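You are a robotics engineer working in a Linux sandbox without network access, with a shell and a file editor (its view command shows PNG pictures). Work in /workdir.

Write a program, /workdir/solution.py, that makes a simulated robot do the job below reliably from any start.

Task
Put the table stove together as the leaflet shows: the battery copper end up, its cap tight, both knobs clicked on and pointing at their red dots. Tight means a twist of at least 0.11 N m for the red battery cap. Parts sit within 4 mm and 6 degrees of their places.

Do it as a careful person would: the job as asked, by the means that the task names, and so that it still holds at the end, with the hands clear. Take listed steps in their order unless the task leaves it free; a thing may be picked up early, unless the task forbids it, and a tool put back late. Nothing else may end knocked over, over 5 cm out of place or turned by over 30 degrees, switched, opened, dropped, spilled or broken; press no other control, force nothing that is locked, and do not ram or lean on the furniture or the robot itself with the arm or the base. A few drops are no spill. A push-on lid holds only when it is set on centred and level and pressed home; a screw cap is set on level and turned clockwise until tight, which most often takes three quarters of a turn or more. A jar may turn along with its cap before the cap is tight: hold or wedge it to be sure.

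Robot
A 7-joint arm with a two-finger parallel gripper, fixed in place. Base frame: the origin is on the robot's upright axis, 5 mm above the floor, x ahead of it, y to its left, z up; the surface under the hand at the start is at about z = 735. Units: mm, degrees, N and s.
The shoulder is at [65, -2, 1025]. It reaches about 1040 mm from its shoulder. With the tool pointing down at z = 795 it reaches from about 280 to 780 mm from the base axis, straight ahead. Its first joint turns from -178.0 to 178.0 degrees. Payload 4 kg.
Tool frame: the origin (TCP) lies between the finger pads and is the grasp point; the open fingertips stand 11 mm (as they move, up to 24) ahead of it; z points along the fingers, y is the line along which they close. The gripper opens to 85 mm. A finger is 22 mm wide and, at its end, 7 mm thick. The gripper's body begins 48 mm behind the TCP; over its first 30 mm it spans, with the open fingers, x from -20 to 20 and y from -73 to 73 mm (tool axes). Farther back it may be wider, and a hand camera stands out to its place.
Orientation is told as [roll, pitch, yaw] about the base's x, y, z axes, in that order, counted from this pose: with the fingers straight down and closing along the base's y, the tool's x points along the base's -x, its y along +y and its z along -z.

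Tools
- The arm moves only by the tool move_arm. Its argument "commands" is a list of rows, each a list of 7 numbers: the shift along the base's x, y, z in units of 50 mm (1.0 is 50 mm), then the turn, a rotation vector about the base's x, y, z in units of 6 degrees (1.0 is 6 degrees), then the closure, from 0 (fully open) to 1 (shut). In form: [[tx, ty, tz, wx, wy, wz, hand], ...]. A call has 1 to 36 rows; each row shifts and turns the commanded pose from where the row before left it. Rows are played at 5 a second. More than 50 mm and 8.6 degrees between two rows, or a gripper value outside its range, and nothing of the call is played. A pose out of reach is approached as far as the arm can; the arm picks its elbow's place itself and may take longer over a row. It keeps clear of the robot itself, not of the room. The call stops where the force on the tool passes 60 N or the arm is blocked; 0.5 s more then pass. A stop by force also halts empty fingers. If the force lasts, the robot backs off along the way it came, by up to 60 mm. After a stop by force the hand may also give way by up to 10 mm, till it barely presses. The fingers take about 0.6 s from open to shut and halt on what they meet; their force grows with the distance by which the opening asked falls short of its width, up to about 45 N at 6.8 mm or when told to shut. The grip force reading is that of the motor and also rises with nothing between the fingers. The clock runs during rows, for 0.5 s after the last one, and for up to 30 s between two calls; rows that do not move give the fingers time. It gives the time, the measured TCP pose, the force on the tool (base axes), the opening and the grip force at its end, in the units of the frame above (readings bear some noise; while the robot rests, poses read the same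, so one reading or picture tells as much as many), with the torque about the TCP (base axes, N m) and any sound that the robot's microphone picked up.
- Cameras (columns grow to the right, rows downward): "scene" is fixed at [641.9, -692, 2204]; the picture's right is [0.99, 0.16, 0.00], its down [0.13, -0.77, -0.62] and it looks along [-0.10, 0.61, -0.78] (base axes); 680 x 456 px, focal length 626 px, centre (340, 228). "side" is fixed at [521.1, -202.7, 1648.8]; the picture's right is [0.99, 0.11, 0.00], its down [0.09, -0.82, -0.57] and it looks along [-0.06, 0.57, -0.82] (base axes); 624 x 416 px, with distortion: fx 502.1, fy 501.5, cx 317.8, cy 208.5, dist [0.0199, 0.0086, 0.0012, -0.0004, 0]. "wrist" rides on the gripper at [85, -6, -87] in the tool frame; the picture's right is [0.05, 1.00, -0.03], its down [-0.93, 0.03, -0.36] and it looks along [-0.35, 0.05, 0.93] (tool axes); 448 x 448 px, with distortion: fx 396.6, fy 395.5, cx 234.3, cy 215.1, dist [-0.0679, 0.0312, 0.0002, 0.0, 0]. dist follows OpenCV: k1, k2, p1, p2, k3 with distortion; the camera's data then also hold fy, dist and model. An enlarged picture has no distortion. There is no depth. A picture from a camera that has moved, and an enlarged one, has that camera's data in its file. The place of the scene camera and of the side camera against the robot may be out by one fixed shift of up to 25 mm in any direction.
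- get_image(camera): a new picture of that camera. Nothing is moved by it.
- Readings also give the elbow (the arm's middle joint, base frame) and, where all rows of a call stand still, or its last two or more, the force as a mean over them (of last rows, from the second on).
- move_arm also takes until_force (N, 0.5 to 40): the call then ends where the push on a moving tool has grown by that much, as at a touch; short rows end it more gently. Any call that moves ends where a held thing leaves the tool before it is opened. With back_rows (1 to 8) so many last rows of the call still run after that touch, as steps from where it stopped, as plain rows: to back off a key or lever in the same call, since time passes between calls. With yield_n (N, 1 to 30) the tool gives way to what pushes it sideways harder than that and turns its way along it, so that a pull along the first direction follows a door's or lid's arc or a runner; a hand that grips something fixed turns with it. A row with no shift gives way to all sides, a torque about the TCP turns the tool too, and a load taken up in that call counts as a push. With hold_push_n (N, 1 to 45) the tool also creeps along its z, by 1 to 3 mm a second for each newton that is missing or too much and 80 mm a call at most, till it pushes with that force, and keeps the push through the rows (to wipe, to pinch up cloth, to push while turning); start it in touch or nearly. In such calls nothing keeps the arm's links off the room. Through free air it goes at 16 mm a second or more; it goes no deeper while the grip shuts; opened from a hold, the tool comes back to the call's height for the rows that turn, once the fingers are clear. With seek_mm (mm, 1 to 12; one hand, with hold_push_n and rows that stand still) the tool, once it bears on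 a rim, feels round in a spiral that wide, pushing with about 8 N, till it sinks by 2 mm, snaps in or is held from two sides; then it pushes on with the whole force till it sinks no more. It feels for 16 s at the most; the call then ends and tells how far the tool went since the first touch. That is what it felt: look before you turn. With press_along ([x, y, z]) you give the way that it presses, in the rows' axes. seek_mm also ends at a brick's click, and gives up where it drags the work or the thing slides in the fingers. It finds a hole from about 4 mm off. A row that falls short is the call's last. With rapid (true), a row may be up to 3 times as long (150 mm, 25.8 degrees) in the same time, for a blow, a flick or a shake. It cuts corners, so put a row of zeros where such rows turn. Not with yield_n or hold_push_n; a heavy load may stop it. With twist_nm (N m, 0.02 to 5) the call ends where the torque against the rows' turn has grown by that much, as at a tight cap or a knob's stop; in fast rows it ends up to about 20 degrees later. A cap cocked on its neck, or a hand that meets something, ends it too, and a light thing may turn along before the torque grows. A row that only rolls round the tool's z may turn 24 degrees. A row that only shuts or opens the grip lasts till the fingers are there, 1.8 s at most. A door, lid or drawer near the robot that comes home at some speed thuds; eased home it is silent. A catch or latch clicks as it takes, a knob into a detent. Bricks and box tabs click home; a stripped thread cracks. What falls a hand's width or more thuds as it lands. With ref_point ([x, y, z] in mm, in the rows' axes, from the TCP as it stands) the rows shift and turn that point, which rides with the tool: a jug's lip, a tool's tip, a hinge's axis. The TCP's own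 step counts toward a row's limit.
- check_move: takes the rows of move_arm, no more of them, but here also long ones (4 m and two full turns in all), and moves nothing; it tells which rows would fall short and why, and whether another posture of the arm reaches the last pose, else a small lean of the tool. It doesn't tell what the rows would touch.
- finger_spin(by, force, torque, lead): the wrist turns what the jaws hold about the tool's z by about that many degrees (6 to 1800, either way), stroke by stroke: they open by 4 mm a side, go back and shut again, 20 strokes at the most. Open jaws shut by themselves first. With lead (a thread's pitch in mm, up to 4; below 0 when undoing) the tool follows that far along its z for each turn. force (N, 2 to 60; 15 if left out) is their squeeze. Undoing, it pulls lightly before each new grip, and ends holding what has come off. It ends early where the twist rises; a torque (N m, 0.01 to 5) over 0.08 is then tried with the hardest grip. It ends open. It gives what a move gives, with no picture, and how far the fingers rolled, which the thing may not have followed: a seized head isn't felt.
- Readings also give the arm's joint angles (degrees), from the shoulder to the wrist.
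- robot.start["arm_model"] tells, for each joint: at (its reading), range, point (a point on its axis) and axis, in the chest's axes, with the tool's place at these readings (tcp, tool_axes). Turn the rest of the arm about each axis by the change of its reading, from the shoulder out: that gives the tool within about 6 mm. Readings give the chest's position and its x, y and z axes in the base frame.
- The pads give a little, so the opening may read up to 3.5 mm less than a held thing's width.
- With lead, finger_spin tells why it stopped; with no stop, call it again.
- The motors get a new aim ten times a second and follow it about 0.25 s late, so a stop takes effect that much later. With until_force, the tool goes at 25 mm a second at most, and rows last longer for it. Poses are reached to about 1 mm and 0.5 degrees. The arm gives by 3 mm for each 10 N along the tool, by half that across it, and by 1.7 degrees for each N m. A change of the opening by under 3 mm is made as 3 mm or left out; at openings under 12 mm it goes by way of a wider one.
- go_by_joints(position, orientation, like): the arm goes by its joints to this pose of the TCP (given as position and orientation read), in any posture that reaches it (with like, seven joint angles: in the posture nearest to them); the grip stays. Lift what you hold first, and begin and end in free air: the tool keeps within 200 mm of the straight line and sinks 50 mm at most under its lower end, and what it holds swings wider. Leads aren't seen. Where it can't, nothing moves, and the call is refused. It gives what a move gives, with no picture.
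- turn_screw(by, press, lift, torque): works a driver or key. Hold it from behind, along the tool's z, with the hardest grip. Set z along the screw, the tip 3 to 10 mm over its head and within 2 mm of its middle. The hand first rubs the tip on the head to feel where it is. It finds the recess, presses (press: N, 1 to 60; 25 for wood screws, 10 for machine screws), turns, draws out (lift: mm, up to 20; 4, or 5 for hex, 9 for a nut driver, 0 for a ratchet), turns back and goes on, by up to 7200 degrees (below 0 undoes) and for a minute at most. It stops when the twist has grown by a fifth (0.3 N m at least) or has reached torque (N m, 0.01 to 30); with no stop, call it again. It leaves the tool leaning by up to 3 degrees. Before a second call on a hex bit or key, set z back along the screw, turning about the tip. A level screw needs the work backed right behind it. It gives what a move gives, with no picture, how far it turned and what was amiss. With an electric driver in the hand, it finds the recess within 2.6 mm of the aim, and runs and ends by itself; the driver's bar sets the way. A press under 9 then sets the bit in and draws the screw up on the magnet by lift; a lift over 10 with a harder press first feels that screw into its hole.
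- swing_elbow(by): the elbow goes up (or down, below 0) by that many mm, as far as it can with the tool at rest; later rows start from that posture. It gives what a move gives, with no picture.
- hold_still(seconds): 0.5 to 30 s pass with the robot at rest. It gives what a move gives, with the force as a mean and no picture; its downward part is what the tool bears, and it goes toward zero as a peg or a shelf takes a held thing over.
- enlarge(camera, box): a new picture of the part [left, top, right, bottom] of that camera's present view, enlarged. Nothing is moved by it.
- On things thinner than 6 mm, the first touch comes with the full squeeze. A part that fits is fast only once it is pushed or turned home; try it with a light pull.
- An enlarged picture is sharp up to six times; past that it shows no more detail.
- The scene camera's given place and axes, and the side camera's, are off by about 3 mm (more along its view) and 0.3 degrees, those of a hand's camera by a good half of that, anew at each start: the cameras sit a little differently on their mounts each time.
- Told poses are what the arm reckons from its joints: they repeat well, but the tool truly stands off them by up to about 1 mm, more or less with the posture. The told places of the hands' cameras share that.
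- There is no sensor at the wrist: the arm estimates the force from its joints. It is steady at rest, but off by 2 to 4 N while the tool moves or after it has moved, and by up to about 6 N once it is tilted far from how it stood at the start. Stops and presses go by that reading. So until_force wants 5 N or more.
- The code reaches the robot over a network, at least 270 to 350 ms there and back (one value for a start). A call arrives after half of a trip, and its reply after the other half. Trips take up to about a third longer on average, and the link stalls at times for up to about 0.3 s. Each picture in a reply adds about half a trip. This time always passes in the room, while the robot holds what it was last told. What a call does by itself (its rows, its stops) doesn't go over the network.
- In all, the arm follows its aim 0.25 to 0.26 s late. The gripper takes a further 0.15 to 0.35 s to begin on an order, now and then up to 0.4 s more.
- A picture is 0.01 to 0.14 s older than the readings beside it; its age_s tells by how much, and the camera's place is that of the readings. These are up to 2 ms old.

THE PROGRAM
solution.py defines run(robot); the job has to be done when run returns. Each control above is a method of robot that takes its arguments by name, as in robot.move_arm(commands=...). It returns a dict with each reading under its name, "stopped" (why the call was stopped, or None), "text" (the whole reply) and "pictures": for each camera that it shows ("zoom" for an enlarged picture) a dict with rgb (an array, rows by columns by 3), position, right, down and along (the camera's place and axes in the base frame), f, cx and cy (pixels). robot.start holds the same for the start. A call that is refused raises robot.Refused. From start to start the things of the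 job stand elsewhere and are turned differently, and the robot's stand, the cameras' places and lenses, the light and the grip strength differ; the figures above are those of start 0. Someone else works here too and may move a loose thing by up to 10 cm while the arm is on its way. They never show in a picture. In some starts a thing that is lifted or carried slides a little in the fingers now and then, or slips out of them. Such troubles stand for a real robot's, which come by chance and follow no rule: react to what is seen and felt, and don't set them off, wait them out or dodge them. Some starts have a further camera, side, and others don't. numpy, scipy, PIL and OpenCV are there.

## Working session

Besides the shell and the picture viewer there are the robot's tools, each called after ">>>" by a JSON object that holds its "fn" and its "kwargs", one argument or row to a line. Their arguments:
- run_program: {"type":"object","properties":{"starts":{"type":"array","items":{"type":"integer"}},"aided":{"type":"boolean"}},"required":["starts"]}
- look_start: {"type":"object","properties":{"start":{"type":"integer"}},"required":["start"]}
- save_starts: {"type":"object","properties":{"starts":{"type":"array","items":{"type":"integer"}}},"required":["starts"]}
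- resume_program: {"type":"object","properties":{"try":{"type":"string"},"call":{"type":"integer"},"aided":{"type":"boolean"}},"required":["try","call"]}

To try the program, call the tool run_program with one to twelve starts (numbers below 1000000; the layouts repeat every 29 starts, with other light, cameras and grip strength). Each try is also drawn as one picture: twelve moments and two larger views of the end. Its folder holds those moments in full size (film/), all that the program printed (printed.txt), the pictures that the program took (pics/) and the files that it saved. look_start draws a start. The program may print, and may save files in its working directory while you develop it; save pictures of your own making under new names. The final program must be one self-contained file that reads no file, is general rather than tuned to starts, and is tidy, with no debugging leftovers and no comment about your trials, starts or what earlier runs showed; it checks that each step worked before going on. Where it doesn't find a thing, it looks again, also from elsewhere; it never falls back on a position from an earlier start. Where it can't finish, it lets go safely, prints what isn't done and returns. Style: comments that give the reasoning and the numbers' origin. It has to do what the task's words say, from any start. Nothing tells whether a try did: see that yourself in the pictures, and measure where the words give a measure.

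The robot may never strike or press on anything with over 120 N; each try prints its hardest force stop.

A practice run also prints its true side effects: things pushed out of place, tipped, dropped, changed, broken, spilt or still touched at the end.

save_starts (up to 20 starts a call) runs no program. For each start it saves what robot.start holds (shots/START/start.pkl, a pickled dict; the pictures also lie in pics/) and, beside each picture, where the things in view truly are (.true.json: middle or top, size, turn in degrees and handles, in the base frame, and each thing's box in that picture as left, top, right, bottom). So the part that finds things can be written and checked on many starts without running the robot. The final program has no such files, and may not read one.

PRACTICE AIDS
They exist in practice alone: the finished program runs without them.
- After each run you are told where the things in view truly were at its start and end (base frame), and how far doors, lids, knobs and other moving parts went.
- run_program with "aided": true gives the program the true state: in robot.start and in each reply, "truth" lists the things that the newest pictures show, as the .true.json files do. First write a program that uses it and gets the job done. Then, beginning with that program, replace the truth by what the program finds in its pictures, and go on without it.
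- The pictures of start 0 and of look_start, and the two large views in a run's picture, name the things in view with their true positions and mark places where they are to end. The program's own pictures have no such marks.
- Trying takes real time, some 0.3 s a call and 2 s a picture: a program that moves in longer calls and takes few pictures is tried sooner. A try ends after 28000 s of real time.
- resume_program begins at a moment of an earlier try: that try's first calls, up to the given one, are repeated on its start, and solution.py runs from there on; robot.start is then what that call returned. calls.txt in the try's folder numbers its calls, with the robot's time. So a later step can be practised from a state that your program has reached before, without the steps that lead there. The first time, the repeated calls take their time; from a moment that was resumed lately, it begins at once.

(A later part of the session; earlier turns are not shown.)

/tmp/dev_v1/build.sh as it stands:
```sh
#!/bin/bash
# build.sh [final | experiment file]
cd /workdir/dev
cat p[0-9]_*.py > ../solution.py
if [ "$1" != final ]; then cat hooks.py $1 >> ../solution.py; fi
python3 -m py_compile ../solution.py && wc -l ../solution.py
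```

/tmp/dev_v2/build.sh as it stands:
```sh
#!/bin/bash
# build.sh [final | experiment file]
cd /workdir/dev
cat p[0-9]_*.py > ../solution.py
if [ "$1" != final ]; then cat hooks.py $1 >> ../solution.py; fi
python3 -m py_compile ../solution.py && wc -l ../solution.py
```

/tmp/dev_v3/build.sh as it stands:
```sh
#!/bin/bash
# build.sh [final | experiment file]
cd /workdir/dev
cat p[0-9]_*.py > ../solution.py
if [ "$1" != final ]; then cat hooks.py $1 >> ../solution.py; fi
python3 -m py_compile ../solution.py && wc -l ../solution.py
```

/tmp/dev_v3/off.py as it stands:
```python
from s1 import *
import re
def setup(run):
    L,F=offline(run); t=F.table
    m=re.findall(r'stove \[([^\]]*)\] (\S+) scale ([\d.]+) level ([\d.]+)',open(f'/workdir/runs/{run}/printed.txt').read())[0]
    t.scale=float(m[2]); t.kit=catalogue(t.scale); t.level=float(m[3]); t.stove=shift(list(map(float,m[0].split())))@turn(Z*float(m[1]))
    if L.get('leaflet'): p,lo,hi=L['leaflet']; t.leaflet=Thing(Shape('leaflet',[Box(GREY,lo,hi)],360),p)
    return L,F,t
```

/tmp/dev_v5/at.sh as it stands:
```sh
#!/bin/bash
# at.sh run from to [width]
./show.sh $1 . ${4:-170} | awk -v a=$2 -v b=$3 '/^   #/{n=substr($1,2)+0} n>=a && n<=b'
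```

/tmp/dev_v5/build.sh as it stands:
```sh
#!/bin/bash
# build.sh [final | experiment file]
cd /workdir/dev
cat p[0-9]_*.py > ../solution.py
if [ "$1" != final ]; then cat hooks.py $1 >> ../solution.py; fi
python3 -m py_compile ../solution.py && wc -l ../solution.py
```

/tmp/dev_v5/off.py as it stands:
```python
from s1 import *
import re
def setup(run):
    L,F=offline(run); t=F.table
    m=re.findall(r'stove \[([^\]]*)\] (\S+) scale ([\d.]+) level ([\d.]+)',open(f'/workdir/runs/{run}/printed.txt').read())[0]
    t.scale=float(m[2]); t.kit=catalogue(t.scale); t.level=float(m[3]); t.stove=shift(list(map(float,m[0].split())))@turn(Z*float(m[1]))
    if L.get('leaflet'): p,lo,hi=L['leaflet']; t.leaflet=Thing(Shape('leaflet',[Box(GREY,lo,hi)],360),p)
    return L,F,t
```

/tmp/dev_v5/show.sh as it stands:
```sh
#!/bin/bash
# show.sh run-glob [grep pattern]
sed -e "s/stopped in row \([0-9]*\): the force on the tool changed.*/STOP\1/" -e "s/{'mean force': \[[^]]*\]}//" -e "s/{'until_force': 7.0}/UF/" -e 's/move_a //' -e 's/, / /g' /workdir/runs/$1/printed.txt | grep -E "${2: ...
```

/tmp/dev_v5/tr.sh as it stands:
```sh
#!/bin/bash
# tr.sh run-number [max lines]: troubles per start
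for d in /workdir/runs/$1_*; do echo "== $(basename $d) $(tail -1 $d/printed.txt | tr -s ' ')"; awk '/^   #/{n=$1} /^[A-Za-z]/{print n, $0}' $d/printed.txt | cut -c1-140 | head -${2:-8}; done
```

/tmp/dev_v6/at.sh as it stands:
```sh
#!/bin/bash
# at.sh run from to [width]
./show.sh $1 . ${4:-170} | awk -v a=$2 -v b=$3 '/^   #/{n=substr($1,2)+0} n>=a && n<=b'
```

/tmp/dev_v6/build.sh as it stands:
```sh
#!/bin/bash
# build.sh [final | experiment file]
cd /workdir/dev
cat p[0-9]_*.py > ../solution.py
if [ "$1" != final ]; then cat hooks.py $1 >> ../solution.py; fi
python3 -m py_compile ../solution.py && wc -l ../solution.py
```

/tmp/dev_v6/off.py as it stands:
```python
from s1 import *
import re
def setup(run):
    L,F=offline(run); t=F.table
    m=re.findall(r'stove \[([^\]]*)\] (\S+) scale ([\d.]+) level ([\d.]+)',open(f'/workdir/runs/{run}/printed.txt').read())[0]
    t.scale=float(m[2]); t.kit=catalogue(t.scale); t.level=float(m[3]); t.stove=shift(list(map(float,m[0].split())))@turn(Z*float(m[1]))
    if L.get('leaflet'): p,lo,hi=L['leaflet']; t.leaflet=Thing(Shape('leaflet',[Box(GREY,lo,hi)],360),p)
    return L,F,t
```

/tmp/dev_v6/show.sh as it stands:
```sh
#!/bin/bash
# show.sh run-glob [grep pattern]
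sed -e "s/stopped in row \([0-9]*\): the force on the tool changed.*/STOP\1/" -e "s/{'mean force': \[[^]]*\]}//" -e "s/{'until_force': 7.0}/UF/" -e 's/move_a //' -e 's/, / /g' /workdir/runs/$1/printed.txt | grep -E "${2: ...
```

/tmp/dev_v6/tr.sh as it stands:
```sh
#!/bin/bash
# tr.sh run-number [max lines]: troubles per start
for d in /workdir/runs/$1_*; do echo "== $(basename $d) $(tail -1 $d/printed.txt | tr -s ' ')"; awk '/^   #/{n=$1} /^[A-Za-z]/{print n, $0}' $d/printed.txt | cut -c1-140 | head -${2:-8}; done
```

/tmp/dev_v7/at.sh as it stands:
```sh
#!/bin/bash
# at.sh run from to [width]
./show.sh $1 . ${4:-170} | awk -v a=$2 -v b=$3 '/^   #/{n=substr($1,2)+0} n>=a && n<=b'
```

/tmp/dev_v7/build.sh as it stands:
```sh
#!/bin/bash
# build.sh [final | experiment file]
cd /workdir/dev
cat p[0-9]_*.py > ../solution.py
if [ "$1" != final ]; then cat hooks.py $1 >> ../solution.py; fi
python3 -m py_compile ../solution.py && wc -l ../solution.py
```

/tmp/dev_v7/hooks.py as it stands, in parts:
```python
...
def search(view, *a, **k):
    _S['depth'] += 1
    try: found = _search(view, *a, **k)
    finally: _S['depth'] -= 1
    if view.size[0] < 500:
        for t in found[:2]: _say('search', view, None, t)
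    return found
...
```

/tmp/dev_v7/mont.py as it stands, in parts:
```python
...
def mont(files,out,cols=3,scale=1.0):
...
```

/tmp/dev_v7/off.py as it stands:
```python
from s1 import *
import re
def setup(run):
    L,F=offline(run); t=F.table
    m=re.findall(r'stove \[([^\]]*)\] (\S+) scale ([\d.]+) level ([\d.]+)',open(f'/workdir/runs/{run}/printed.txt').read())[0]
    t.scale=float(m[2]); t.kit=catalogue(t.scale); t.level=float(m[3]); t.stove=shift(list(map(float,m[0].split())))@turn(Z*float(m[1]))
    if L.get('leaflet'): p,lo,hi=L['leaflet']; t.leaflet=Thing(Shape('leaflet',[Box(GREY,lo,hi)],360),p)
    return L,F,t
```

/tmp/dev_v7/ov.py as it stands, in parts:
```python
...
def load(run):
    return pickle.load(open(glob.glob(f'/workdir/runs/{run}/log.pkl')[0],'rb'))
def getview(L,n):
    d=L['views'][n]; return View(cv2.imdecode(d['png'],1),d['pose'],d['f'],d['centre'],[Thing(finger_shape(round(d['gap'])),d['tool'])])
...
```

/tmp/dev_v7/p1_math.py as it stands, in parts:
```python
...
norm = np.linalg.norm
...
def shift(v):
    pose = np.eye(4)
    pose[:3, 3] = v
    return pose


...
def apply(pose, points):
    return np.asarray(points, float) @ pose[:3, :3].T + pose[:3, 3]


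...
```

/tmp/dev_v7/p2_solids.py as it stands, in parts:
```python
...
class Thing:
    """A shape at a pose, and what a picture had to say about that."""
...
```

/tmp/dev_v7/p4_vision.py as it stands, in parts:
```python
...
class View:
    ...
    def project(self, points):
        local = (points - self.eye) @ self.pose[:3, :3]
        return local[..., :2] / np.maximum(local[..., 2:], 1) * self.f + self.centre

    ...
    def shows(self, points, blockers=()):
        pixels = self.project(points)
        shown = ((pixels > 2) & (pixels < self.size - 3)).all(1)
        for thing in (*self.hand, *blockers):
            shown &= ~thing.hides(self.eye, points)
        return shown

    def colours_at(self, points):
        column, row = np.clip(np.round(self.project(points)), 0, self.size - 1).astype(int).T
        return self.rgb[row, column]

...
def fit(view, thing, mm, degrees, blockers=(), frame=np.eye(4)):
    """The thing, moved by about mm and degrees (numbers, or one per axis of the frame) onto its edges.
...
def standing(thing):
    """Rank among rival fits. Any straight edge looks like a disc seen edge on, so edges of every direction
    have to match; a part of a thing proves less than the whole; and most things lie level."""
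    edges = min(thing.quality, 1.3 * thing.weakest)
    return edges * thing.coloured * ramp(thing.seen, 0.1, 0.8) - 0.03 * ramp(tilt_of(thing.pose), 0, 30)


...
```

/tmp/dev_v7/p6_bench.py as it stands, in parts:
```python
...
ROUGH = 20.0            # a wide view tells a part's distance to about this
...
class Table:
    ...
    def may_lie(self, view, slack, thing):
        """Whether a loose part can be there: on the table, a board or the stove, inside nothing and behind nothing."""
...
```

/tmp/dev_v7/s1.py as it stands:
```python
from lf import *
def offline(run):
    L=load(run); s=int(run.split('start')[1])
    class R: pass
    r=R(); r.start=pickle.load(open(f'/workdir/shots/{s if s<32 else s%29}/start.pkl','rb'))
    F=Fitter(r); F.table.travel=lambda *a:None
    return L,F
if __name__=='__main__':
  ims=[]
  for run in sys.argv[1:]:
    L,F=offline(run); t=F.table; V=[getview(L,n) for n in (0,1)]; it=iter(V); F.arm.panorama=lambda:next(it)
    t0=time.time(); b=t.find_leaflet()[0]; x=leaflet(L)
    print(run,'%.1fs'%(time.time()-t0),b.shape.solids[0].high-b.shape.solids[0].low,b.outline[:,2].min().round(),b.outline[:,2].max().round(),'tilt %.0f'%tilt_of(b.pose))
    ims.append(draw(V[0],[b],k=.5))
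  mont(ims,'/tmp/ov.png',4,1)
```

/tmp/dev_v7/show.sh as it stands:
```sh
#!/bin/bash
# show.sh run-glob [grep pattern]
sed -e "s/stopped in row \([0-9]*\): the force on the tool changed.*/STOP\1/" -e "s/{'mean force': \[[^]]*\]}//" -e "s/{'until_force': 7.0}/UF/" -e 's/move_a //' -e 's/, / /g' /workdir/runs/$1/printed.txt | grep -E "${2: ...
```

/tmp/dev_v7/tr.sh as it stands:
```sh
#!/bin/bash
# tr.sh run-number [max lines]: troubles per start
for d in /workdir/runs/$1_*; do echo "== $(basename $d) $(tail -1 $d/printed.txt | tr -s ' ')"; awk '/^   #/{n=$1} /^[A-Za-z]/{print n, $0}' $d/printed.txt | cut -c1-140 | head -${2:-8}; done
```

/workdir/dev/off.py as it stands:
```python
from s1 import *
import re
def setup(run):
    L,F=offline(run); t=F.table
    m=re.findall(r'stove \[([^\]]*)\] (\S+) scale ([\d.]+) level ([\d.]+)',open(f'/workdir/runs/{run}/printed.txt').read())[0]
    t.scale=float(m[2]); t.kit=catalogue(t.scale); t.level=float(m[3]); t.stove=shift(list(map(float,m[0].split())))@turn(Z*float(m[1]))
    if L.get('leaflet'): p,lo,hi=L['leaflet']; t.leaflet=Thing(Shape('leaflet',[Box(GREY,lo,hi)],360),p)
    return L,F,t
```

```bash
cd /workdir/dev && ./build.sh
```

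```text
1795 ../solution.py
```

>>> {"fn": "run_program", "kwargs": {
  "starts": [310,309],
  "aided": true
}}

```text
start 310: the program ran to its end; ended at 1317 s after 765 calls; force stops 0; side effects: none; picture: runs/036_start310/film.png
truly, at the start (base frame, mm): table stove middle [351.0, 463.0, 783.0], turned -38.0 degrees; drip bowl middle [-35.0, 671.0, 759.0], turned 162.0 degrees; large burner head middle [261.0, 817.0, 752.0], turned -50.0 degrees; large flame ring middle [110.0, 577.0, 758.0], turned 98.0 degrees; large burner lid middle [224.0, 624.0, 759.0], turned 98.0 degrees; iron pot stand middle [117.0, 762.0, 780.0], turned -126.0 degrees; drip bowl middle [679.0, 216.0, 759.0], turned 145.0 degrees; small burner head middle [606.0, 493.0, 761.0], turned -169.0 degrees; small flame ring middle [558.0, 282.0, 758.0], turned -14.0 degrees; small burner lid middle [598.0, 377.0, 759.0], turned 141.0 degrees; iron pot stand middle [813.0, 429.0, 777.0], turned -114.0 degrees; battery middle [604.0, 228.0, 776.0], turned 179.0 degrees; stove knob middle [98.0, 476.0, 764.0], turned -94.0 degrees; stove knob middle [479.0, 217.0, 764.0], turned 151.0 degrees; red battery cap middle [633.0, 133.0, 763.0], turned 70.0 degrees
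truly, at the end (base frame, mm): table stove middle [351.0, 463.0, 783.0], turned -38.0 degrees; drip bowl middle [310.0, 532.0, 809.0], turned 96.0 degrees; large burner head middle [311.0, 531.0, 820.0], turned -87.0 degrees; large flame ring middle [311.0, 531.0, 830.0], turned 90.0 degrees; large burner lid middle [311.0, 531.0, 837.0], turned 89.0 degrees; iron pot stand middle [310.0, 532.0, 829.0], turned -128.0 degrees; drip bowl middle [427.0, 440.0, 809.0], turned -164.0 degrees; small burner head middle [428.0, 439.0, 820.0], turned -146.0 degrees; small flame ring middle [428.0, 440.0, 830.0], turned 7.0 degrees; small burner lid middle [428.0, 440.0, 837.0], turned 164.0 degrees; iron pot stand middle [427.0, 440.0, 829.0], turned -128.0 degrees; battery middle [400.0, 331.0, 797.0], turned -161.0 degrees; stove knob middle [266.0, 426.0, 815.0], turned -38.0 degrees; stove knob middle [336.0, 371.0, 815.0], turned -38.0 degrees; red battery cap middle [399.0, 331.0, 814.0], turned 13.0 degrees; table stove leaflet middle [576.0, 729.0, 870.0], turned -42.0 degrees
                                                                                                                                                                                                                                                                                                                                                                                                                                                                                                                                                                                                                                                                                                                                                                                                                                                                                                                                                                                                                                                                                                                                                                                                                                                                                                                                                      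                                                                                                                                                                                                                                                                                                                                                                                                                                                                                                                                                                                                                                                                                                                                                                                                                                                                                                                                                                                                                                                                                                                                                                                                     
 END calls 765 t 1316.7 cpu 292 mem 623

start 309: the program ran to its end; ended at 931 s after 508 calls; force stops 0; side effects: none; picture: runs/036_start309/film.png
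truly, at the start (base frame, mm): table stove middle [329.0, 408.0, 788.0], turned -43.0 degrees; drip bowl middle [-85.0, 620.0, 764.0], turned 174.0 degrees; large burner head middle [318.0, 708.0, 756.0], turned 50.0 degrees; large flame ring middle [159.0, 595.0, 763.0], turned -154.0 degrees; large burner lid middle [97.0, 571.0, 764.0], turned -121.0 degrees; iron pot stand middle [146.0, 758.0, 785.0], turned -1.0 degrees; drip bowl middle [574.0, 149.0, 764.0], turned 112.0 degrees; small burner head middle [673.0, 369.0, 761.0], turned 139.0 degrees; small flame ring middle [516.0, 214.0, 763.0], turned -86.0 degrees; small burner lid middle [382.0, 149.0, 764.0], turned 35.0 degrees; iron pot stand middle [736.0, 267.0, 785.0], turned 151.0 degrees; battery middle [449.0, 107.0, 781.0], turned -134.0 degrees; stove knob middle [86.0, 466.0, 769.0], turned 152.0 degrees; stove knob middle [622.0, 77.0, 769.0], turned -157.0 degrees; red battery cap middle [447.0, 165.0, 768.0], turned -113.0 degrees; green draining board middle [68.0, 630.0, 752.0], turned -41.0 degrees
truly, at the end (base frame, mm): table stove middle [329.0, 408.0, 788.0], turned -43.0 degrees; drip bowl middle [406.0, 378.0, 815.0], turned 101.0 degrees; large burner head middle [293.0, 482.0, 826.0], turned 37.0 degrees; large flame ring middle [294.0, 482.0, 836.0], turned -166.0 degrees; large burner lid middle [294.0, 482.0, 843.0], turned -135.0 degrees; iron pot stand middle [294.0, 480.0, 835.0], turned -43.0 degrees; drip bowl middle [293.0, 481.0, 815.0], turned 162.0 degrees; small burner head middle [405.0, 378.0, 826.0], turned 126.0 degrees; small flame ring middle [406.0, 379.0, 836.0], turned -66.0 degrees; small burner lid middle [406.0, 379.0, 843.0], turned 53.0 degrees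; iron pot stand middle [406.0, 378.0, 835.0], turned 138.0 degrees; battery middle [368.0, 270.0, 802.0], turned -104.0 degrees; stove knob middle [239.0, 377.0, 821.0], turned -43.0 degrees; stove knob middle [306.0, 316.0, 821.0], turned -43.0 degrees; red battery cap middle [367.0, 270.0, 820.0], turned 87.0 degrees; grey draining board middle [581.0, 205.0, 752.0], turned -37.0 degrees
                                                                                                                                                                                                                                                                                                                                                                                                                                                                                                                                                                                                                                                                                                                                                                                                                                                                                                                                                                                                                                                                                                                                                                                                                                                                                                                                                                                                                                                                                                                                                                                                                                                                                                                                                                                                                                                                                                                                                                                                                                                                                      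                                                                                                                                                                                                                                                                                                                                                                                                                                                                      
 END calls 508 t 931.0 cpu 112 mem 538
```

```bash
cd /workdir/dev && ./tr.sh 036 14; ./at.sh 036_start310 0 75 220 | grep -v measure_stove | head -50
```

```text
== 036_start309  END calls 508 t 931.0 cpu 112 mem 538
#68 drip bowl: the drip bowl is no longer where it was
#100 drip bowl: the drip bowl wasn't found
#503 The battery cap is tight at 0.28 N m.
#506 The stove is put together.
== 036_start310  END calls 765 t 1316.7 cpu 292 mem 623
#4 drip bowl: the arm stopped in row 1: the arm was blocked (arm near the robot's body); the commanded pose is now the measured one
#5 drip bowl: the arm stopped in row 1: the arm was blocked (arm near the robot's body); the commanded pose is now the measured one
#6 drip bowl: the arm stopped in row 1: the arm was blocked (arm near the robot's body); the commanded pose is now the measured one
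#7 drip bowl: the arm stopped in row 1: the arm was blocked (arm near the robot's body); the commanded pose is now the measured one
#8 drip bowl: the arm stopped in row 1: the arm was blocked (arm near the robot's body); the commanded pose is now the measured one
#9 drip bowl: the arm stopped in row 1: the arm was blocked (arm near the robot's body); the commanded pose is now the measured one
#10 drip bowl: the arm stopped in row 1: the arm was blocked (arm near the robot's body); the commanded pose is now the measured one
#134 large burner head: the large burner head wasn't found
#207 large burner head: the large burner head wasn't found
#295 large burner head: the large burner head wasn't found
#375 large burner head: the large burner head wasn't found
#533 small burner lid: the small burner lid is stuck
#760 The battery cap is tight at 0.28 N m.
#763 The stove is put together.
> calibrate #0
   #1 1.3 n1  p[-21.7 375.9 1089.6] o[0.0 0.0 -0.1] F[0.0 0.0 -0.2] T[0.0 0.01 0.0] g45.2/0.1 j[-13  83  75]  
  calib [ 0.5 -2.   4.2]
> do drip bowl #3
   #4 3.4 n17  p[-21.7 375.9 1089.6] o[0.0 0.0 -0.1] F[-1.3 0.9 -0.6] T[-0.17 -0.27 -0.07] g84.0/0.2 j[-13  83  75] stopped in row 1: the arm was blocked (arm near the robot's body); the commanded pose is now the measure
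drip bowl: the arm stopped in row 1: the arm was blocked (arm near the robot's body); the commanded pose is now the measured one
   #5 4.4 n17  p[-21.7 375.9 1089.9] o[0.0 0.0 -0.1] F[1.0 0.3 -1.1] T[-0.12 0.01 -0.02] g85.3/0.1 j[-13  83  75] stopped in row 1: the arm was blocked (arm near the robot's body); the commanded pose is now the measured 
drip bowl: the arm stopped in row 1: the arm was blocked (arm near the robot's body); the commanded pose is now the measured one
   #6 5.4 n17  p[-21.7 375.9 1089.7] o[0.0 0.0 -0.1] F[0.8 1.5 -1.4] T[-0.32 0.02 -0.12] g85.3/0.1 j[-13  83  75] stopped in row 1: the arm was blocked (arm near the robot's body); the commanded pose is now the measured 
drip bowl: the arm stopped in row 1: the arm was blocked (arm near the robot's body); the commanded pose is now the measured one
   #7 6.4 n17  p[-21.7 375.9 1089.7] o[0.0 0.0 -0.1] F[0.8 1.2 -0.9] T[-0.31 0.1 -0.18] g85.3/0.0 j[-14  83  75] stopped in row 1: the arm was blocked (arm near the robot's body); the commanded pose is now the measured o
drip bowl: the arm stopped in row 1: the arm was blocked (arm near the robot's body); the commanded pose is now the measured one
   #8 7.4 n17  p[-21.7 375.9 1089.9] o[0.0 0.0 -0.1] F[-0.5 -0.8 -1.3] T[0.0 -0.04 -0.05] g85.3/0.0 j[-14  83  75] stopped in row 1: the arm was blocked (arm near the robot's body); the commanded pose is now the measured
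drip bowl: the arm stopped in row 1: the arm was blocked (arm near the robot's body); the commanded pose is now the measured one
   #9 8.4 n17  p[-21.6 375.9 1089.7] o[0.0 0.0 -0.1] F[-0.1 1.0 0.5] T[-0.23 -0.08 -0.16] g85.3/0.0 j[-14  83  75] stopped in row 1: the arm was blocked (arm near the robot's body); the commanded pose is now the measured
drip bowl: the arm stopped in row 1: the arm was blocked (arm near the robot's body); the commanded pose is now the measured one
   #10 9.4 n17  p[-21.6 375.9 1089.6] o[0.0 0.0 -0.1] F[0.6 0.3 -0.7] T[-0.19 0.15 -0.28] g85.3/0.0 j[-14  83  75] stopped in row 1: the arm was blocked (arm near the robot's body); the commanded pose is now the measured
drip bowl: the arm stopped in row 1: the arm was blocked (arm near the robot's body); the commanded pose is now the measured one
   #11 13.7 n17  p[232.3 491.0 1250.9] o[-25.1 36.7 -93.3] F[0.7 -0.1 -0.5] T[-0.17 -0.28 -0.04] g85.3/0.1 j[ 6 89 47]  {'stops so far': 7}
   #21 20.7 n7  p[356.1 430.3 1248.5] o[-19.3 35.1 -111.1] F[-0.1 0.6 0.3] T[-0.21 -0.24 0.03] g85.3/0.0 j[12 84 41]  {'stops so far': 7}
   #31 27.7 n7  p[463.1 337.1 1246.8] o[-13.5 33.7 -128.4] F[-0.8 0.2 -0.9] T[0.02 -0.32 -0.07] g85.3/0.1 j[18 80 35]  {'stops so far': 7}
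   #41 34.8 n7  p[538.9 217.5 1245.2] o[-6.8 32.7 -146.4] F[0.5 0.3 0.4] T[-0.28 0.0 -0.15] g85.3/0.1 j[23 74 26]  {'stops so far': 7}
   #51 41.9 n7  p[581.1 80.7 1245.0] o[-0.8 31.7 -163.8] F[0.1 1.2 -0.4] T[-0.12 -0.11 -0.14] g85.3/0.0 j[33 72 17]  {'stops so far': 7}
   #52 43.0 swing_ n0 {'by': 300} p[581.0 80.8 1245.0] o[-0.7 31.7 -163.8] F[0.2 1.2 -0.3] T[-0.12 -0.1 -0.13] g85.3/0.0 j[33 72 17]  {'out of reach approached as far as the arm can': 'row 1' 'stops so far': 7}
> find_stove  #61
  stove [351.2 462.3 799. ] -38.2 10.1s
> find_leaflet #61
   #62 60.8 n10  p[544.0 344.5 1252.3] o[-29.0 53.6 -138.0] F[-0.8 1.1 -1.5] T[0.05 -0.41 -0.17] g85.3/0.0 j[18 72 62]  {'stops so far': 7}
   #67 65.2 n7  p[446.1 418.4 1246.4] o[-11.2 55.7 -125.6] F[-0.8 2.1 0.4] T[-0.4 -0.35 -0.26] g85.3/0.2 j[11 45 51]  {'stops so far': 7}
  leaflet (array([568.1 721.4 890.6]) array([443.1 316.4  11.2]))
   #72 72.6 n20  p[315.6 517.1 902.0] o[0.2 0.1 120.3] F[-0.5 0.0 -0.3] T[-0.12 -0.11 -0.06] g85.3/0.0 j[  32   71 -107]  {'stops so far': 7}
   #73 74.0 swing_ n0 {'by': 300} p[315.7 517.1 902.4] o[0.1 0.0 120.3] F[0.5 0.1 -0.7] T[-0.1 -0.05 0.0] g85.3/0.1 j[  27   70 -110]  {'out of reach approached as far as the arm can': 'row 1' 'stops so far': 7}
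  v8 search boss q0.79 s1.00 c1.0 at[311.5 530.8 812.5] tilt 0.1  
   #75 76.8 n7  p[432.0 424.7 902.7] o[-0.1 -0.2 119.9] F[-0.3 0.7 -0.4] T[-0.31 -0.07 -0.07] g85.3/0.0 j[ 27  68 -95]  {'stops so far': 7}
  v9 search boss q0.86 s1.00 c1.0 at[428.  439.3 812.3] tilt 0.1  
```

View /workdir/runs/035_start310/film.png

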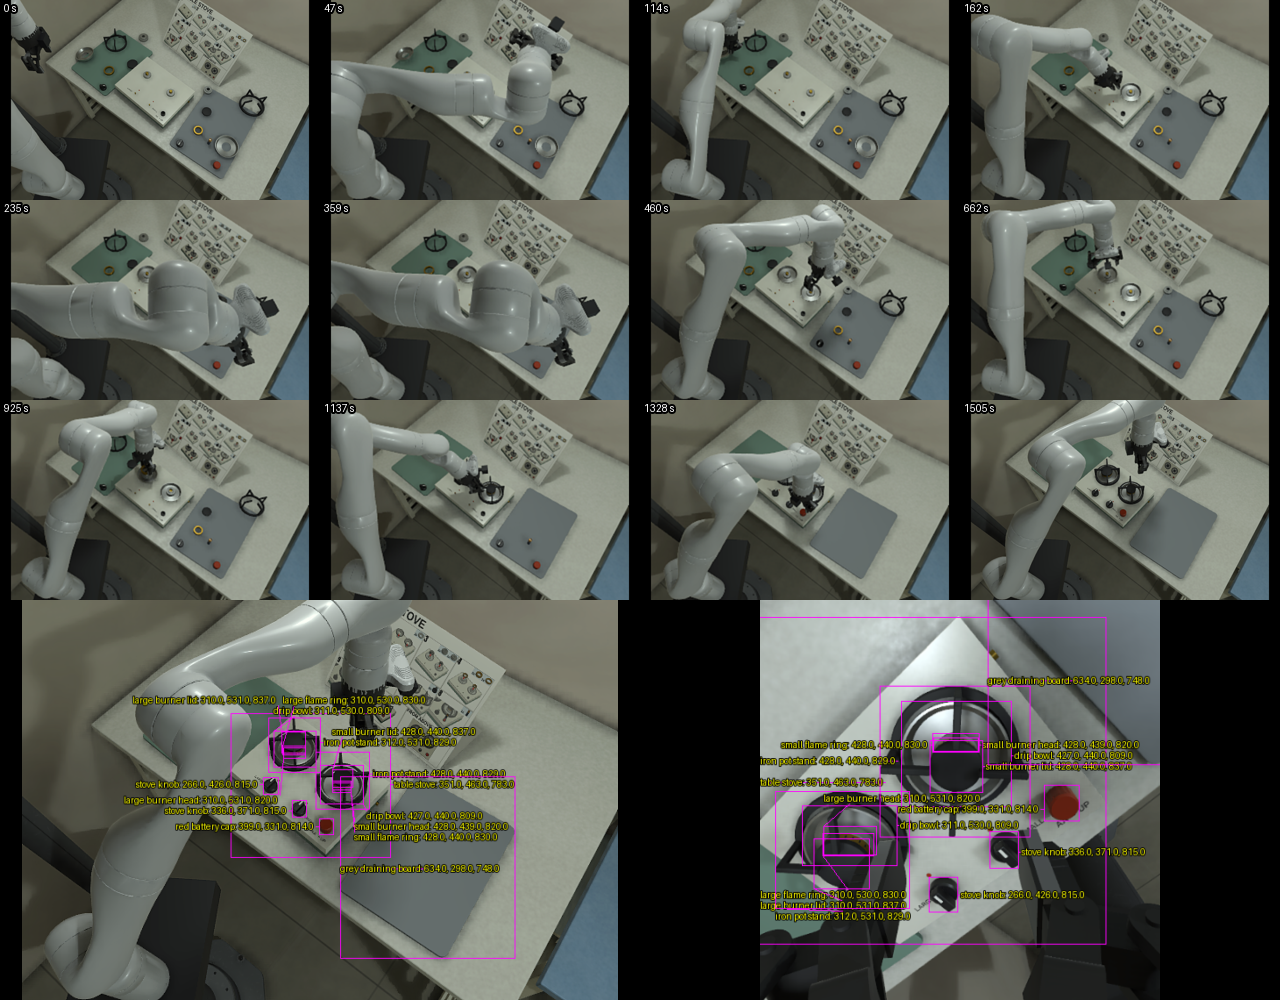

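```bash
cd /workdir/dev && head -5 ../runs/036_start310/calls.txt; ./show.sh 036_start310 'parts [0-9.]*s' 2000 | grep -o -E "^  [0-9]* parts|'large burner head' [^)]*"; ./at.sh 036_start310 120 134 170 | head -40; ./at.sh 036_start310 376 450 170 | grep "large burner head" | head -12; python3 - <<'EOF'
import pickle,glob,numpy as np
rows=[]
for f in glob.glob('/workdir/shots/*/start.pkl'):
    s=pickle.load(open(f,'rb')); p=np.array(s['position']); 
    rows.append((round(np.degrees(np.arctan2(p[1],p[0]-65))),f.split('/')[-2],p.round().tolist(),np.round(s['joint angles']).astype(int).tolist(),np.round(s['elbow']).tolist()))
rows.sort(reverse=True)
print(len(rows))
for r in rows[:12]: print(*r)
EOF
```

```text
1 1.3 s move_arm
2 1.7 s enlarge
3 3.4 s move_arm
4 4.4 s move_arm
5 5.4 s move_arm
  14 parts
'large burner head' [742.0 -150.0 778.0] 0.36 82
  12 parts
'large burner head' [382.0 293.0 770.0] 0.52 79
  12 parts
'large burner head' [166.0 448.0 776.0] 0.5 100
  12 parts
'large burner head' [593.0 622.0 780.0] 0.43 88
  12 parts
'large burner head' [262.0 814.0 754.0] 0.79 1
   #120 196.7 swing_ n0 {'by': 300} p[264.2 534.3 957.4] o[0.1 0.2 0.0] F[0.9 0.4 -0.8] T[-0.27 0.05 -0.04] g85.3/0.0 j[ 24  76 122]  {'out of reach approached as far as 
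   #121 197.8 n1  p[264.2 534.3 957.0] o[0.1 0.2 0.0] F[0.9 0.4 -0.8] T[-0.26 0.06 -0.05] g85.3/0.1 j[ 24  76 122]  {'stops so far': 7}
  v24 search large burner head q0.34 s0.31 c1.0 at[579.3 507.8 756.5] tilt 9.9  err[ 318.3 -309.2    4.5] truetilt 0
  v24 search large burner head q0.33 s0.19 c1.0 at[584.7 381.8 758. ] tilt 7.4  err[ 323.7 -435.2    6. ] truetilt 0
  v24 search large burner head q0.53 s0.76 c1.0 at[517.2 665.7 779.4] tilt 90.3  err[ 256.2 -151.3   27.4] truetilt 0
  v24 search large burner head q0.52 s1.00 c1.0 at[301.1 628.7 770.9] tilt 97.5  err[  40.1 -188.3   18.9] truetilt 0
  v24 search large burner head q0.32 s1.00 c1.0 at[303.1 525.3 828.4] tilt 30.4  err[  42.1 -291.7   76.4] truetilt 0
  v24 search large burner head q0.29 s0.90 c1.0 at[402.4 446.5 829.5] tilt 24.2  err[ 141.4 -370.5   77.5] truetilt 0
  v24 search large burner head q0.52 s1.00 c1.0 at[419.3 458.2 838.3] tilt 73.6  err[ 158.3 -358.8   86.3] truetilt 0
  v24 search large burner head q0.29 s1.00 c1.0 at[294.6 540.1 828.6] tilt 88.4  err[  33.6 -276.9   76.6] truetilt 0
  v24 search large burner head q0.31 s1.00 c1.0 at[390.7 467.8 845.8] tilt 13.3  err[ 129.7 -349.2   93.8] truetilt 0
  v24 search large burner head q0.26 s1.00 c1.0 at[289.  525.2 849.7] tilt 28.9  err[  28.  -291.8   97.7] truetilt 0
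  v24 search large burner head q0.46 s1.00 c1.0 at[388.3 470.3 858.3] tilt 84.8  err[ 127.3 -346.7  106.3] truetilt 0
  v24 search large burner head q0.35 s1.00 c1.0 at[290.6 553.  857.7] tilt 98.2  err[  29.6 -264.   105.7] truetilt 0
  v25 measure_part large burner head q0.16 s1.00 c1.0 at[305.1 526.1 825.9] tilt 34.0 d[ 2.   0.8 -2.5] [-2.5  3.1 -1. ] err[  44.1 -290.9   73.9] truetilt 0
  v25 search large burner head q0.17 s1.00 c1.0 at[307.  525.9 824.5] tilt 35.1  err[  46.  -291.1   72.5] truetilt 0
  v25 search large burner head q0.26 s1.00 c1.0 at[295.8 522.2 824.9] tilt 94.8  err[  34.8 -294.8   72.9] truetilt 0
  v26 measure_part large burner head q0.29 s1.00 c1.0 at[291.5 552.6 856.9] tilt 98.6 d[ 0.9 -0.3 -0.8] [-0.4  0.  -2.1] err[  30.5 -264.4  104.9] truetilt 0
   #125 204.7 n6  p[253.5 621.4 925.2] o[-0.1 0.1 14.7] F[0.9 -0.4 -0.3] T[-0.21 0.05 -0.02] g85.3/0.0 j[ 19  84 129]  {'stops so far': 7}
   #126 205.7 n1  p[253.5 621.3 925.5] o[-0.1 0.1 14.7] F[1.1 -0.6 -0.5] T[-0.19 0.07 -0.03] g85.3/0.0 j[ 19  84 129]  {'stops so far': 7}
  v28 measure_part large burner head q0.26 s0.25 c1.0 at[302.1 627.8 770.4] tilt 107.2 d[ 1.  -0.9 -0.5] [-6.2 -7.4  2.2] err[  41.1 -189.2   18.4] truetilt 0
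  v28 search large burner head q0.33 s0.74 c1.0 at[279.7 632.5 768.8] tilt 88.8  err[  18.7 -184.5   16.8] truetilt 0
   #129 209.0 n6  p[247.4 532.0 983.8] o[0.2 0.0 15.2] F[-1.0 0.2 0.1] T[-0.21 -0.14 0.1] g85.3/0.0 j[ 20  79 133]  {'stops so far': 7}
   #130 210.1 n1  p[247.4 532.1 983.5] o[0.1 0.0 15.2] F[-1.0 0.1 0.0] T[-0.2 -0.14 0.1] g85.3/0.1 j[ 20  79 133]  {'stops so far': 7}
  v30 measure_part large burner head q0.21 s0.86 c1.0 at[296.  539.5 822.4] tilt 91.3 d[ 1.5 -0.6 -6.2] [-1.7  2.3  4.1] err[  35.  -277.5   70.4] truetilt 0
  v30 search large burner head q0.26 s0.86 c1.0 at[307.3 530.8 807.6] tilt 3.3  err[  46.3 -286.2   55.6] truetilt 0
  v30 search large burner head q0.23 s0.94 c1.0 at[293.6 538.7 828.6] tilt 90.4  err[  32.6 -278.3   76.6] truetilt 0
   #133 214.0 n8  p[379.5 443.9 956.5] o[0.0 0.0 0.0] F[0.5 1.2 -1.1] T[-0.31 -0.1 -0.05] g85.3/0.0 j[ 23  73 136]  {'stops so far': 7}
   #134 215.0 n1  p[379.4 444.1 956.6] o[0.0 0.0 0.0] F[0.2 1.3 -1.1] T[-0.32 -0.14 -0.05] g85.3/0.1 j[ 23  73 136]  {'stops so far': 7}
  v31 search large burner head q0.29 s1.00 c1.0 at[587.  488.9 767.7] tilt 23.6  err[ 326.  -328.1   15.7] truetilt 0
  v31 search large burner head q0.27 s1.00 c1.0 at[570.2 495.8 766.9] tilt 34.2  err[ 309.2 -321.2   14.9] truetilt 0
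  v31 search large burner head q0.46 s0.66 c1.0 at[661.  549.5 765.9] tilt 83.9  err[ 400.  -267.5   13.9] truetilt 0
  v31 search large burner head q0.28 s1.00 c1.0 at[586.2 481.4 773.8] tilt 72.6  err[ 325.2 -335.6   21.8] truetilt 0
  v31 search large burner head q0.30 s1.00 c1.0 at[420.1 434.1 831.4] tilt 33.7  err[ 159.1 -382.9   79.4] truetilt 0
  v31 search large burner head q0.26 s1.00 c1.0 at[522.1 485.4 828.8] tilt 24.3  err[ 261.1 -331.6   76.8] truetilt 0
  v31 search large burner head q0.30 s1.00 c1.0 at[405.7 420.4 836. ] tilt 96.5  err[ 144.7 -396.6   84. ] truetilt 0
  v31 search large burner head q0.29 s1.00 c1.0 at[321.1 522.2 822.2] tilt 93.8  err[  60.1 -294.8   70.2] truetilt 0
  v31 search large burner head q0.26 s0.91 c1.0 at[315.2 507.8 857.7] tilt 27.3  err[  54.2 -309.2  105.7] truetilt 0
  v31 search large burner head q0.25 s1.00 c1.0 at[396.2 431.9 852.8] tilt 25.2  err[ 135.2 -385.1  100.8] truetilt 0
  v31 search large burner head q0.41 s1.00 c1.0 at[407.  437.1 856.4] tilt 95.8  err[ 146.  -379.9  104.4] truetilt 0
  v118 search large burner head q0.74 s1.00 c1.0 at[262.  816.9 752.1] tilt 0.4  err[ 1.  -0.1  0.1] truetilt 0
  v118 search large burner head q0.32 s0.79 c1.0 at[ 90.1 993.9 765.9] tilt 30.2  err[-170.9  176.9   13.9] truetilt 0
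  v119 measure_part large burner head q0.87 s1.00 c1.0 at[261.9 817.5 751.4] tilt 0.2 d[-0.1  0.6 -0.7] [ 0.6 -0.2 -0. ] err[ 0.9  0.5 -0.6] truetilt 0
  v119 search large burner head q0.87 s1.00 c1.0 at[261.9 817.5 751.4] tilt 0.2  err[ 0.9  0.5 -0.6] truetilt 0
  v119 search large burner head q0.78 s1.00 c1.0 at[261.9 817.5 746. ] tilt 179.9  err[ 0.9  0.5 -6. ] truetilt 0
  v120 pick large burner head q0.92 s1.00 c1.0 at[261.2 816.1 751.2] tilt 0.4 d[-0.7 -0.9 -0.7] [-0.4  0.2  0. ] err[ 0.2 -0.9 -0.8] truetilt 0
  v121 see_held large burner head q0.85 s0.87 c1.0 at[293.8 524.6 872.4] tilt 0.1 d[-0.2  0.4 -1.1] [-0.   0.1  0. ] err[-0.2 -0.4 -0.6] truetilt 0
  v122 see_held large burner head q0.80 s0.87 c1.0 at[311.5 530.7 845.7] tilt 0.1 d[ 0.3 -0.2  0.4] [-0.  0.  0.] err[ 0.5 -0.3 -0.3] truetilt 0
94
104 31 [-26.0, 376.0, 1096.0] [88, 11, -18, 86, 3, 84, 74] [68.0, 77.0, 1438.0]
103 20 [-25.0, 376.0, 1111.0] [87, 11, -20, 83, 4, 87, 74] [70.0, 76.0, 1439.0]
99 29 [3.0, 377.0, 1060.0] [98, 10, -1, 93, 0, 77, 82] [55.0, 74.0, 1439.0]
98 252 [-1.0, 460.0, 1030.0] [94, 22, -5, 82, 2, 76, 81] [55.0, 160.0, 1414.0]
97 200 [5.0, 460.0, 1000.0] [96, 23, -1, 86, 0, 71, 83] [47.0, 166.0, 1411.0]
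92 251 [51.0, 416.0, 1074.0] [90, 15, -1, 84, 0, 81, 89] [65.0, 107.0, 1432.0]
92 23 [50.0, 373.0, 1084.0] [91, 9, -1, 90, 0, 81, 88] [65.0, 63.0, 1441.0]
89 241 [75.0, 453.0, 1059.0] [87, 20, -1, 80, 0, 80, 92] [72.0, 143.0, 1421.0]
89 15 [75.0, 412.0, 1037.0] [87, 15, -1, 90, 0, 74, 92] [71.0, 109.0, 1431.0]
88 3 [79.0, 442.0, 1085.0] [87, 18, 0, 78, 0, 84, 92] [71.0, 128.0, 1425.0]
88 242 [77.0, 368.0, 1100.0] [86, 8, -2, 88, 0, 84, 93] [70.0, 55.0, 1442.0]
87 19 [93.0, 464.0, 1024.0] [84, 23, -2, 82, 1, 75, 94] [81.0, 160.0, 1413.0]
```

```bash
cd /workdir/dev && export OMP_NUM_THREADS=1 OPENBLAS_NUM_THREADS=1 && cat > q18.py <<'EOF'
from off import *
run=sys.argv[1]; P=np.array(eval(sys.argv[2]),float); name=sys.argv[3]
L,F,t=setup(run); ims=[]
for n,v in enumerate(L['views']):
    V=getview(L,n)
    if V.size[0]>1000:
        px=V.project(P); 
        if (px>-30).all() and (px<V.size+30).all():
            f=[x for x in search(V,t.kit[name],t.level+5,[0],lambda th: th.foot<t.level+30 and t.may_lie(V,ROUGH,th)) if norm(x.middle-P)<30]
            g=fit(V,Thing(t.kit[name],shift(P-t.kit[name].middle)),4,3)
            print(n,v['call'],px.round(),V.size,V.shows(P[None]),[(round(standing(x),2)) for x in f],'direct %.2f seen %.2f'%(standing(g),g.seen),t.may_lie(V,ROUGH,g))
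            im=V.rgb.copy(); cv2.circle(im,tuple(px.astype(int)),70,(255,0,255),4)
            if len(ims)<6: ims.append(cv2.resize(im[...,::-1],(420,420),interpolation=cv2.INTER_AREA))
mont(ims,'/tmp/ov.png',3,1)
EOF
python3 q18.py 036_start310 261,817,752 "large burner head"
```

```text
1 20 [1077.  282.] [1255 1255] [ True] [np.float64(0.75)] direct 0.75 seen 1.00 True
2 30 [596. 271.] [1255 1255] [ True] [np.float64(0.75)] direct 0.75 seen 1.00 True
3 40 [183. 382.] [1255 1255] [ True] [np.float64(0.79)] direct 0.79 seen 1.00 True
37 161 [ 24. 493.] [1255 1255] [ True] [np.float64(0.52)] direct 0.54 seen 0.80 True
38 172 [548. 287.] [1255 1255] [ True] [np.float64(0.75)] direct 0.74 seen 1.00 True
39 182 [1165.  299.] [1255 1255] [ True] [np.float64(0.75)] direct 0.76 seen 1.00 True
61 243 [283. 362.] [1255 1255] [ True] [np.float64(0.78)] direct 0.78 seen 1.00 True
62 253 [679. 274.] [1255 1255] [ True] [np.float64(0.76)] direct 0.77 seen 1.00 True
63 263 [1176.  303.] [1255 1255] [ True] [np.float64(0.75)] direct 0.77 seen 1.00 True
84 307 [1171.  308.] [1255 1255] [ True] [np.float64(0.75)] direct 0.76 seen 1.00 True
85 317 [537. 287.] [1255 1255] [ True] [np.float64(0.75)] direct 0.76 seen 1.00 True
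86 327 [ 24. 488.] [1255 1255] [ True] [np.float64(0.52)] direct 0.57 seen 0.80 True
112 408 [272. 363.] [1255 1255] [ True] [np.float64(0.79)] direct 0.78 seen 1.00 True
113 418 [682. 273.] [1255 1255] [ True] [np.float64(0.75)] direct 0.76 seen 1.00 True
114 428 [1172.  301.] [1255 1255] [ True] [np.float64(0.75)] direct 0.76 seen 1.00 True
```

View /tmp/ov.png

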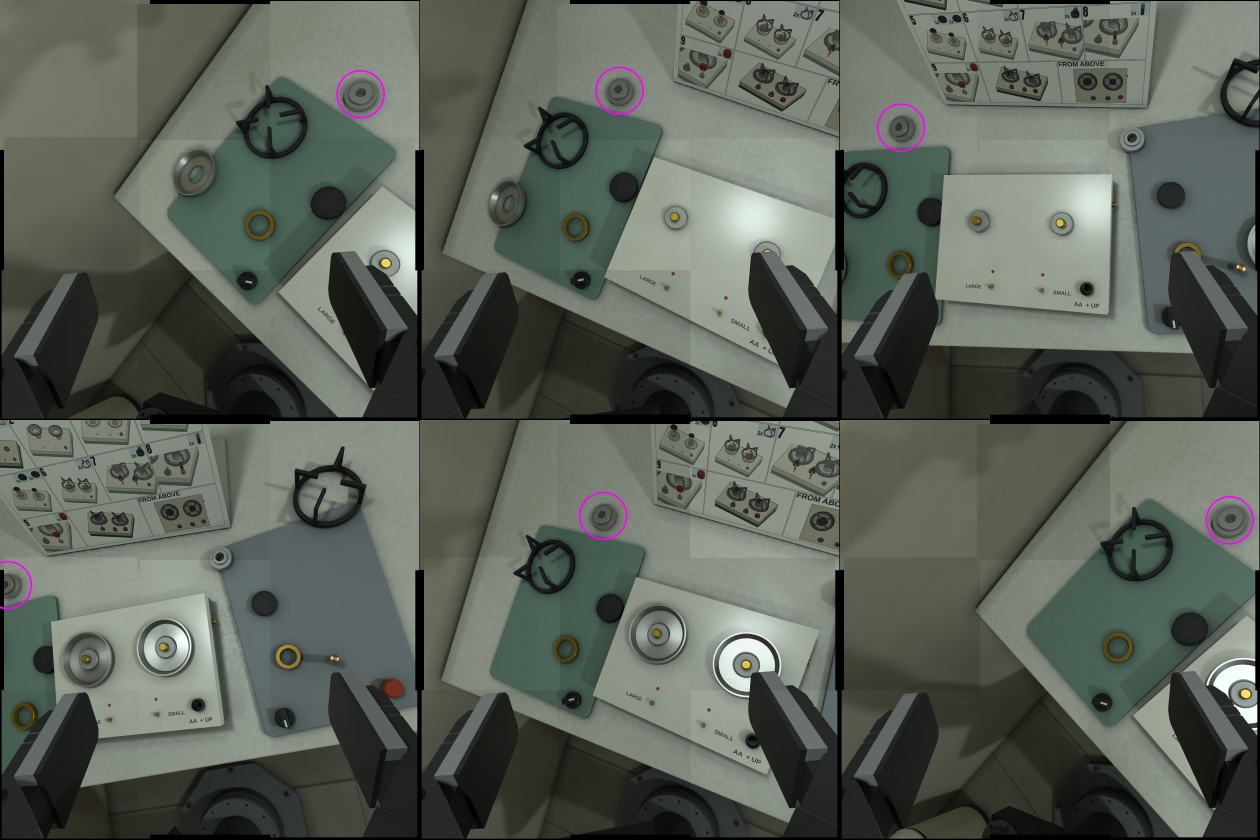

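```bash
cd /workdir/dev && export OMP_NUM_THREADS=1 OPENBLAS_NUM_THREADS=1; ./show.sh 036_start310 'parts [0-9.]*s' 2000 | grep -o -E "^  [0-9]* parts|'(large|small) burner (lid|head)' [^)]*"; cat q4.py; cat > q19.py <<'EOF'
# lids against heads: scores of each model at each true place in the first survey
from off import *
import glob,os
out=[]
for d in sorted(glob.glob('/workdir/runs/0[23]*/log.pkl')):
    run=d.split('/')[-2]
    if run[:3]<'022': continue
    try: L,F,t=setup(run)
    except Exception as e: continue
    if not L.get('truth0'): continue
    for n in range(1,6):
        if n>=len(L['views']): break
        V=getview(L,n)
        if V.size[0]<800: continue
        for x in L['views'][n]['truth']:
            if 'burner' not in x['name']: continue
            P=np.array(x['centre']); px=V.project(P)
            if not ((px>40).all() and (px<V.size-40).all() and V.shows(P[None])[0]): continue
            size=x['name'].split()[0]; r=[]
            for kind in ('head','lid'):
                s=t.kit[f'{size} burner {kind}']
                g=max((fit(V,Thing(s,shift(P-s.middle+dz*Z)),(4,4,7),10) for dz in (-3,0,3)),key=standing)
                c=V.colours_at(apply(g.pose,g.shape.spots)).max(1)
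                r+= [standing(g),g.points,g.quality,np.median(c)]
            out.append((run,n,x['name'],*r))
pickle.dump(out,open('/tmp/q19.pkl','wb')); print(len(out))
EOF
timeout 560 python3 q19.py
```

```text
  14 parts
'small burner lid' [597.0 375.0 764.0] 0.99 8
'large burner lid' [261.0 816.0 746.0] 0.83 6
'small burner head' [607.0 493.0 755.0] 0.73 1
'large burner head' [742.0 -150.0 778.0] 0.36 82
  12 parts
'small burner lid' [598.0 375.0 763.0] 0.99 10
'large burner lid' [261.0 816.0 746.0] 0.82 6
'small burner head' [606.0 496.0 756.0] 0.68 2
'large burner head' [382.0 293.0 770.0] 0.52 79
  12 parts
'small burner lid' [597.0 375.0 764.0] 0.99 8
'large burner lid' [260.0 815.0 747.0] 0.84 6
'small burner head' [607.0 495.0 754.0] 0.7 2
'large burner head' [166.0 448.0 776.0] 0.5 100
  12 parts
'small burner lid' [597.0 375.0 763.0] 0.99 10
'large burner lid' [261.0 816.0 747.0] 0.83 6
'small burner head' [607.0 494.0 754.0] 0.7 2
'large burner head' [593.0 622.0 780.0] 0.43 88
  12 parts
'small burner lid' [597.0 376.0 763.0] 0.99 8
'large burner lid' [224.0 622.0 759.0] 0.85 1
'large burner head' [262.0 814.0 754.0] 0.79 1
'small burner head' [608.0 494.0 755.0] 0.73 1
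from off import *
# surveys offline
for d in sorted(glob.glob('/workdir/runs/%s/log.pkl'%sys.argv[1])):
    run=d.split('/')[-2]
    try: L,F,t=setup(run)
    except Exception as e: print(run,e); continue
    V=[getview(L,n) for n in range(1,5)]; t0=time.process_time(); t.list_parts(V)
    T=[x for n in range(1,5) for x in L['views'][n]['truth']]
    bad=[];low=[]
    for p in t.loose:
        e=min([norm(p.middle-x['centre']) for x in T if NAME.get(x['name'],x['name'])==p.shape.name]+[999])
        if e>22: bad.append((p.shape.name,round(e),round(standing(p),2),round(tilt_of(p.pose))))
        elif standing(p)<.5: low.append((p.shape.name,round(standing(p),2),round(p.quality,2),round(p.coloured,2),round(p.seen,2)))
    print(run,len(t.loose),'%.0fs'%(time.process_time()-t0),'BAD',bad,'low',low,flush=True)
397
```

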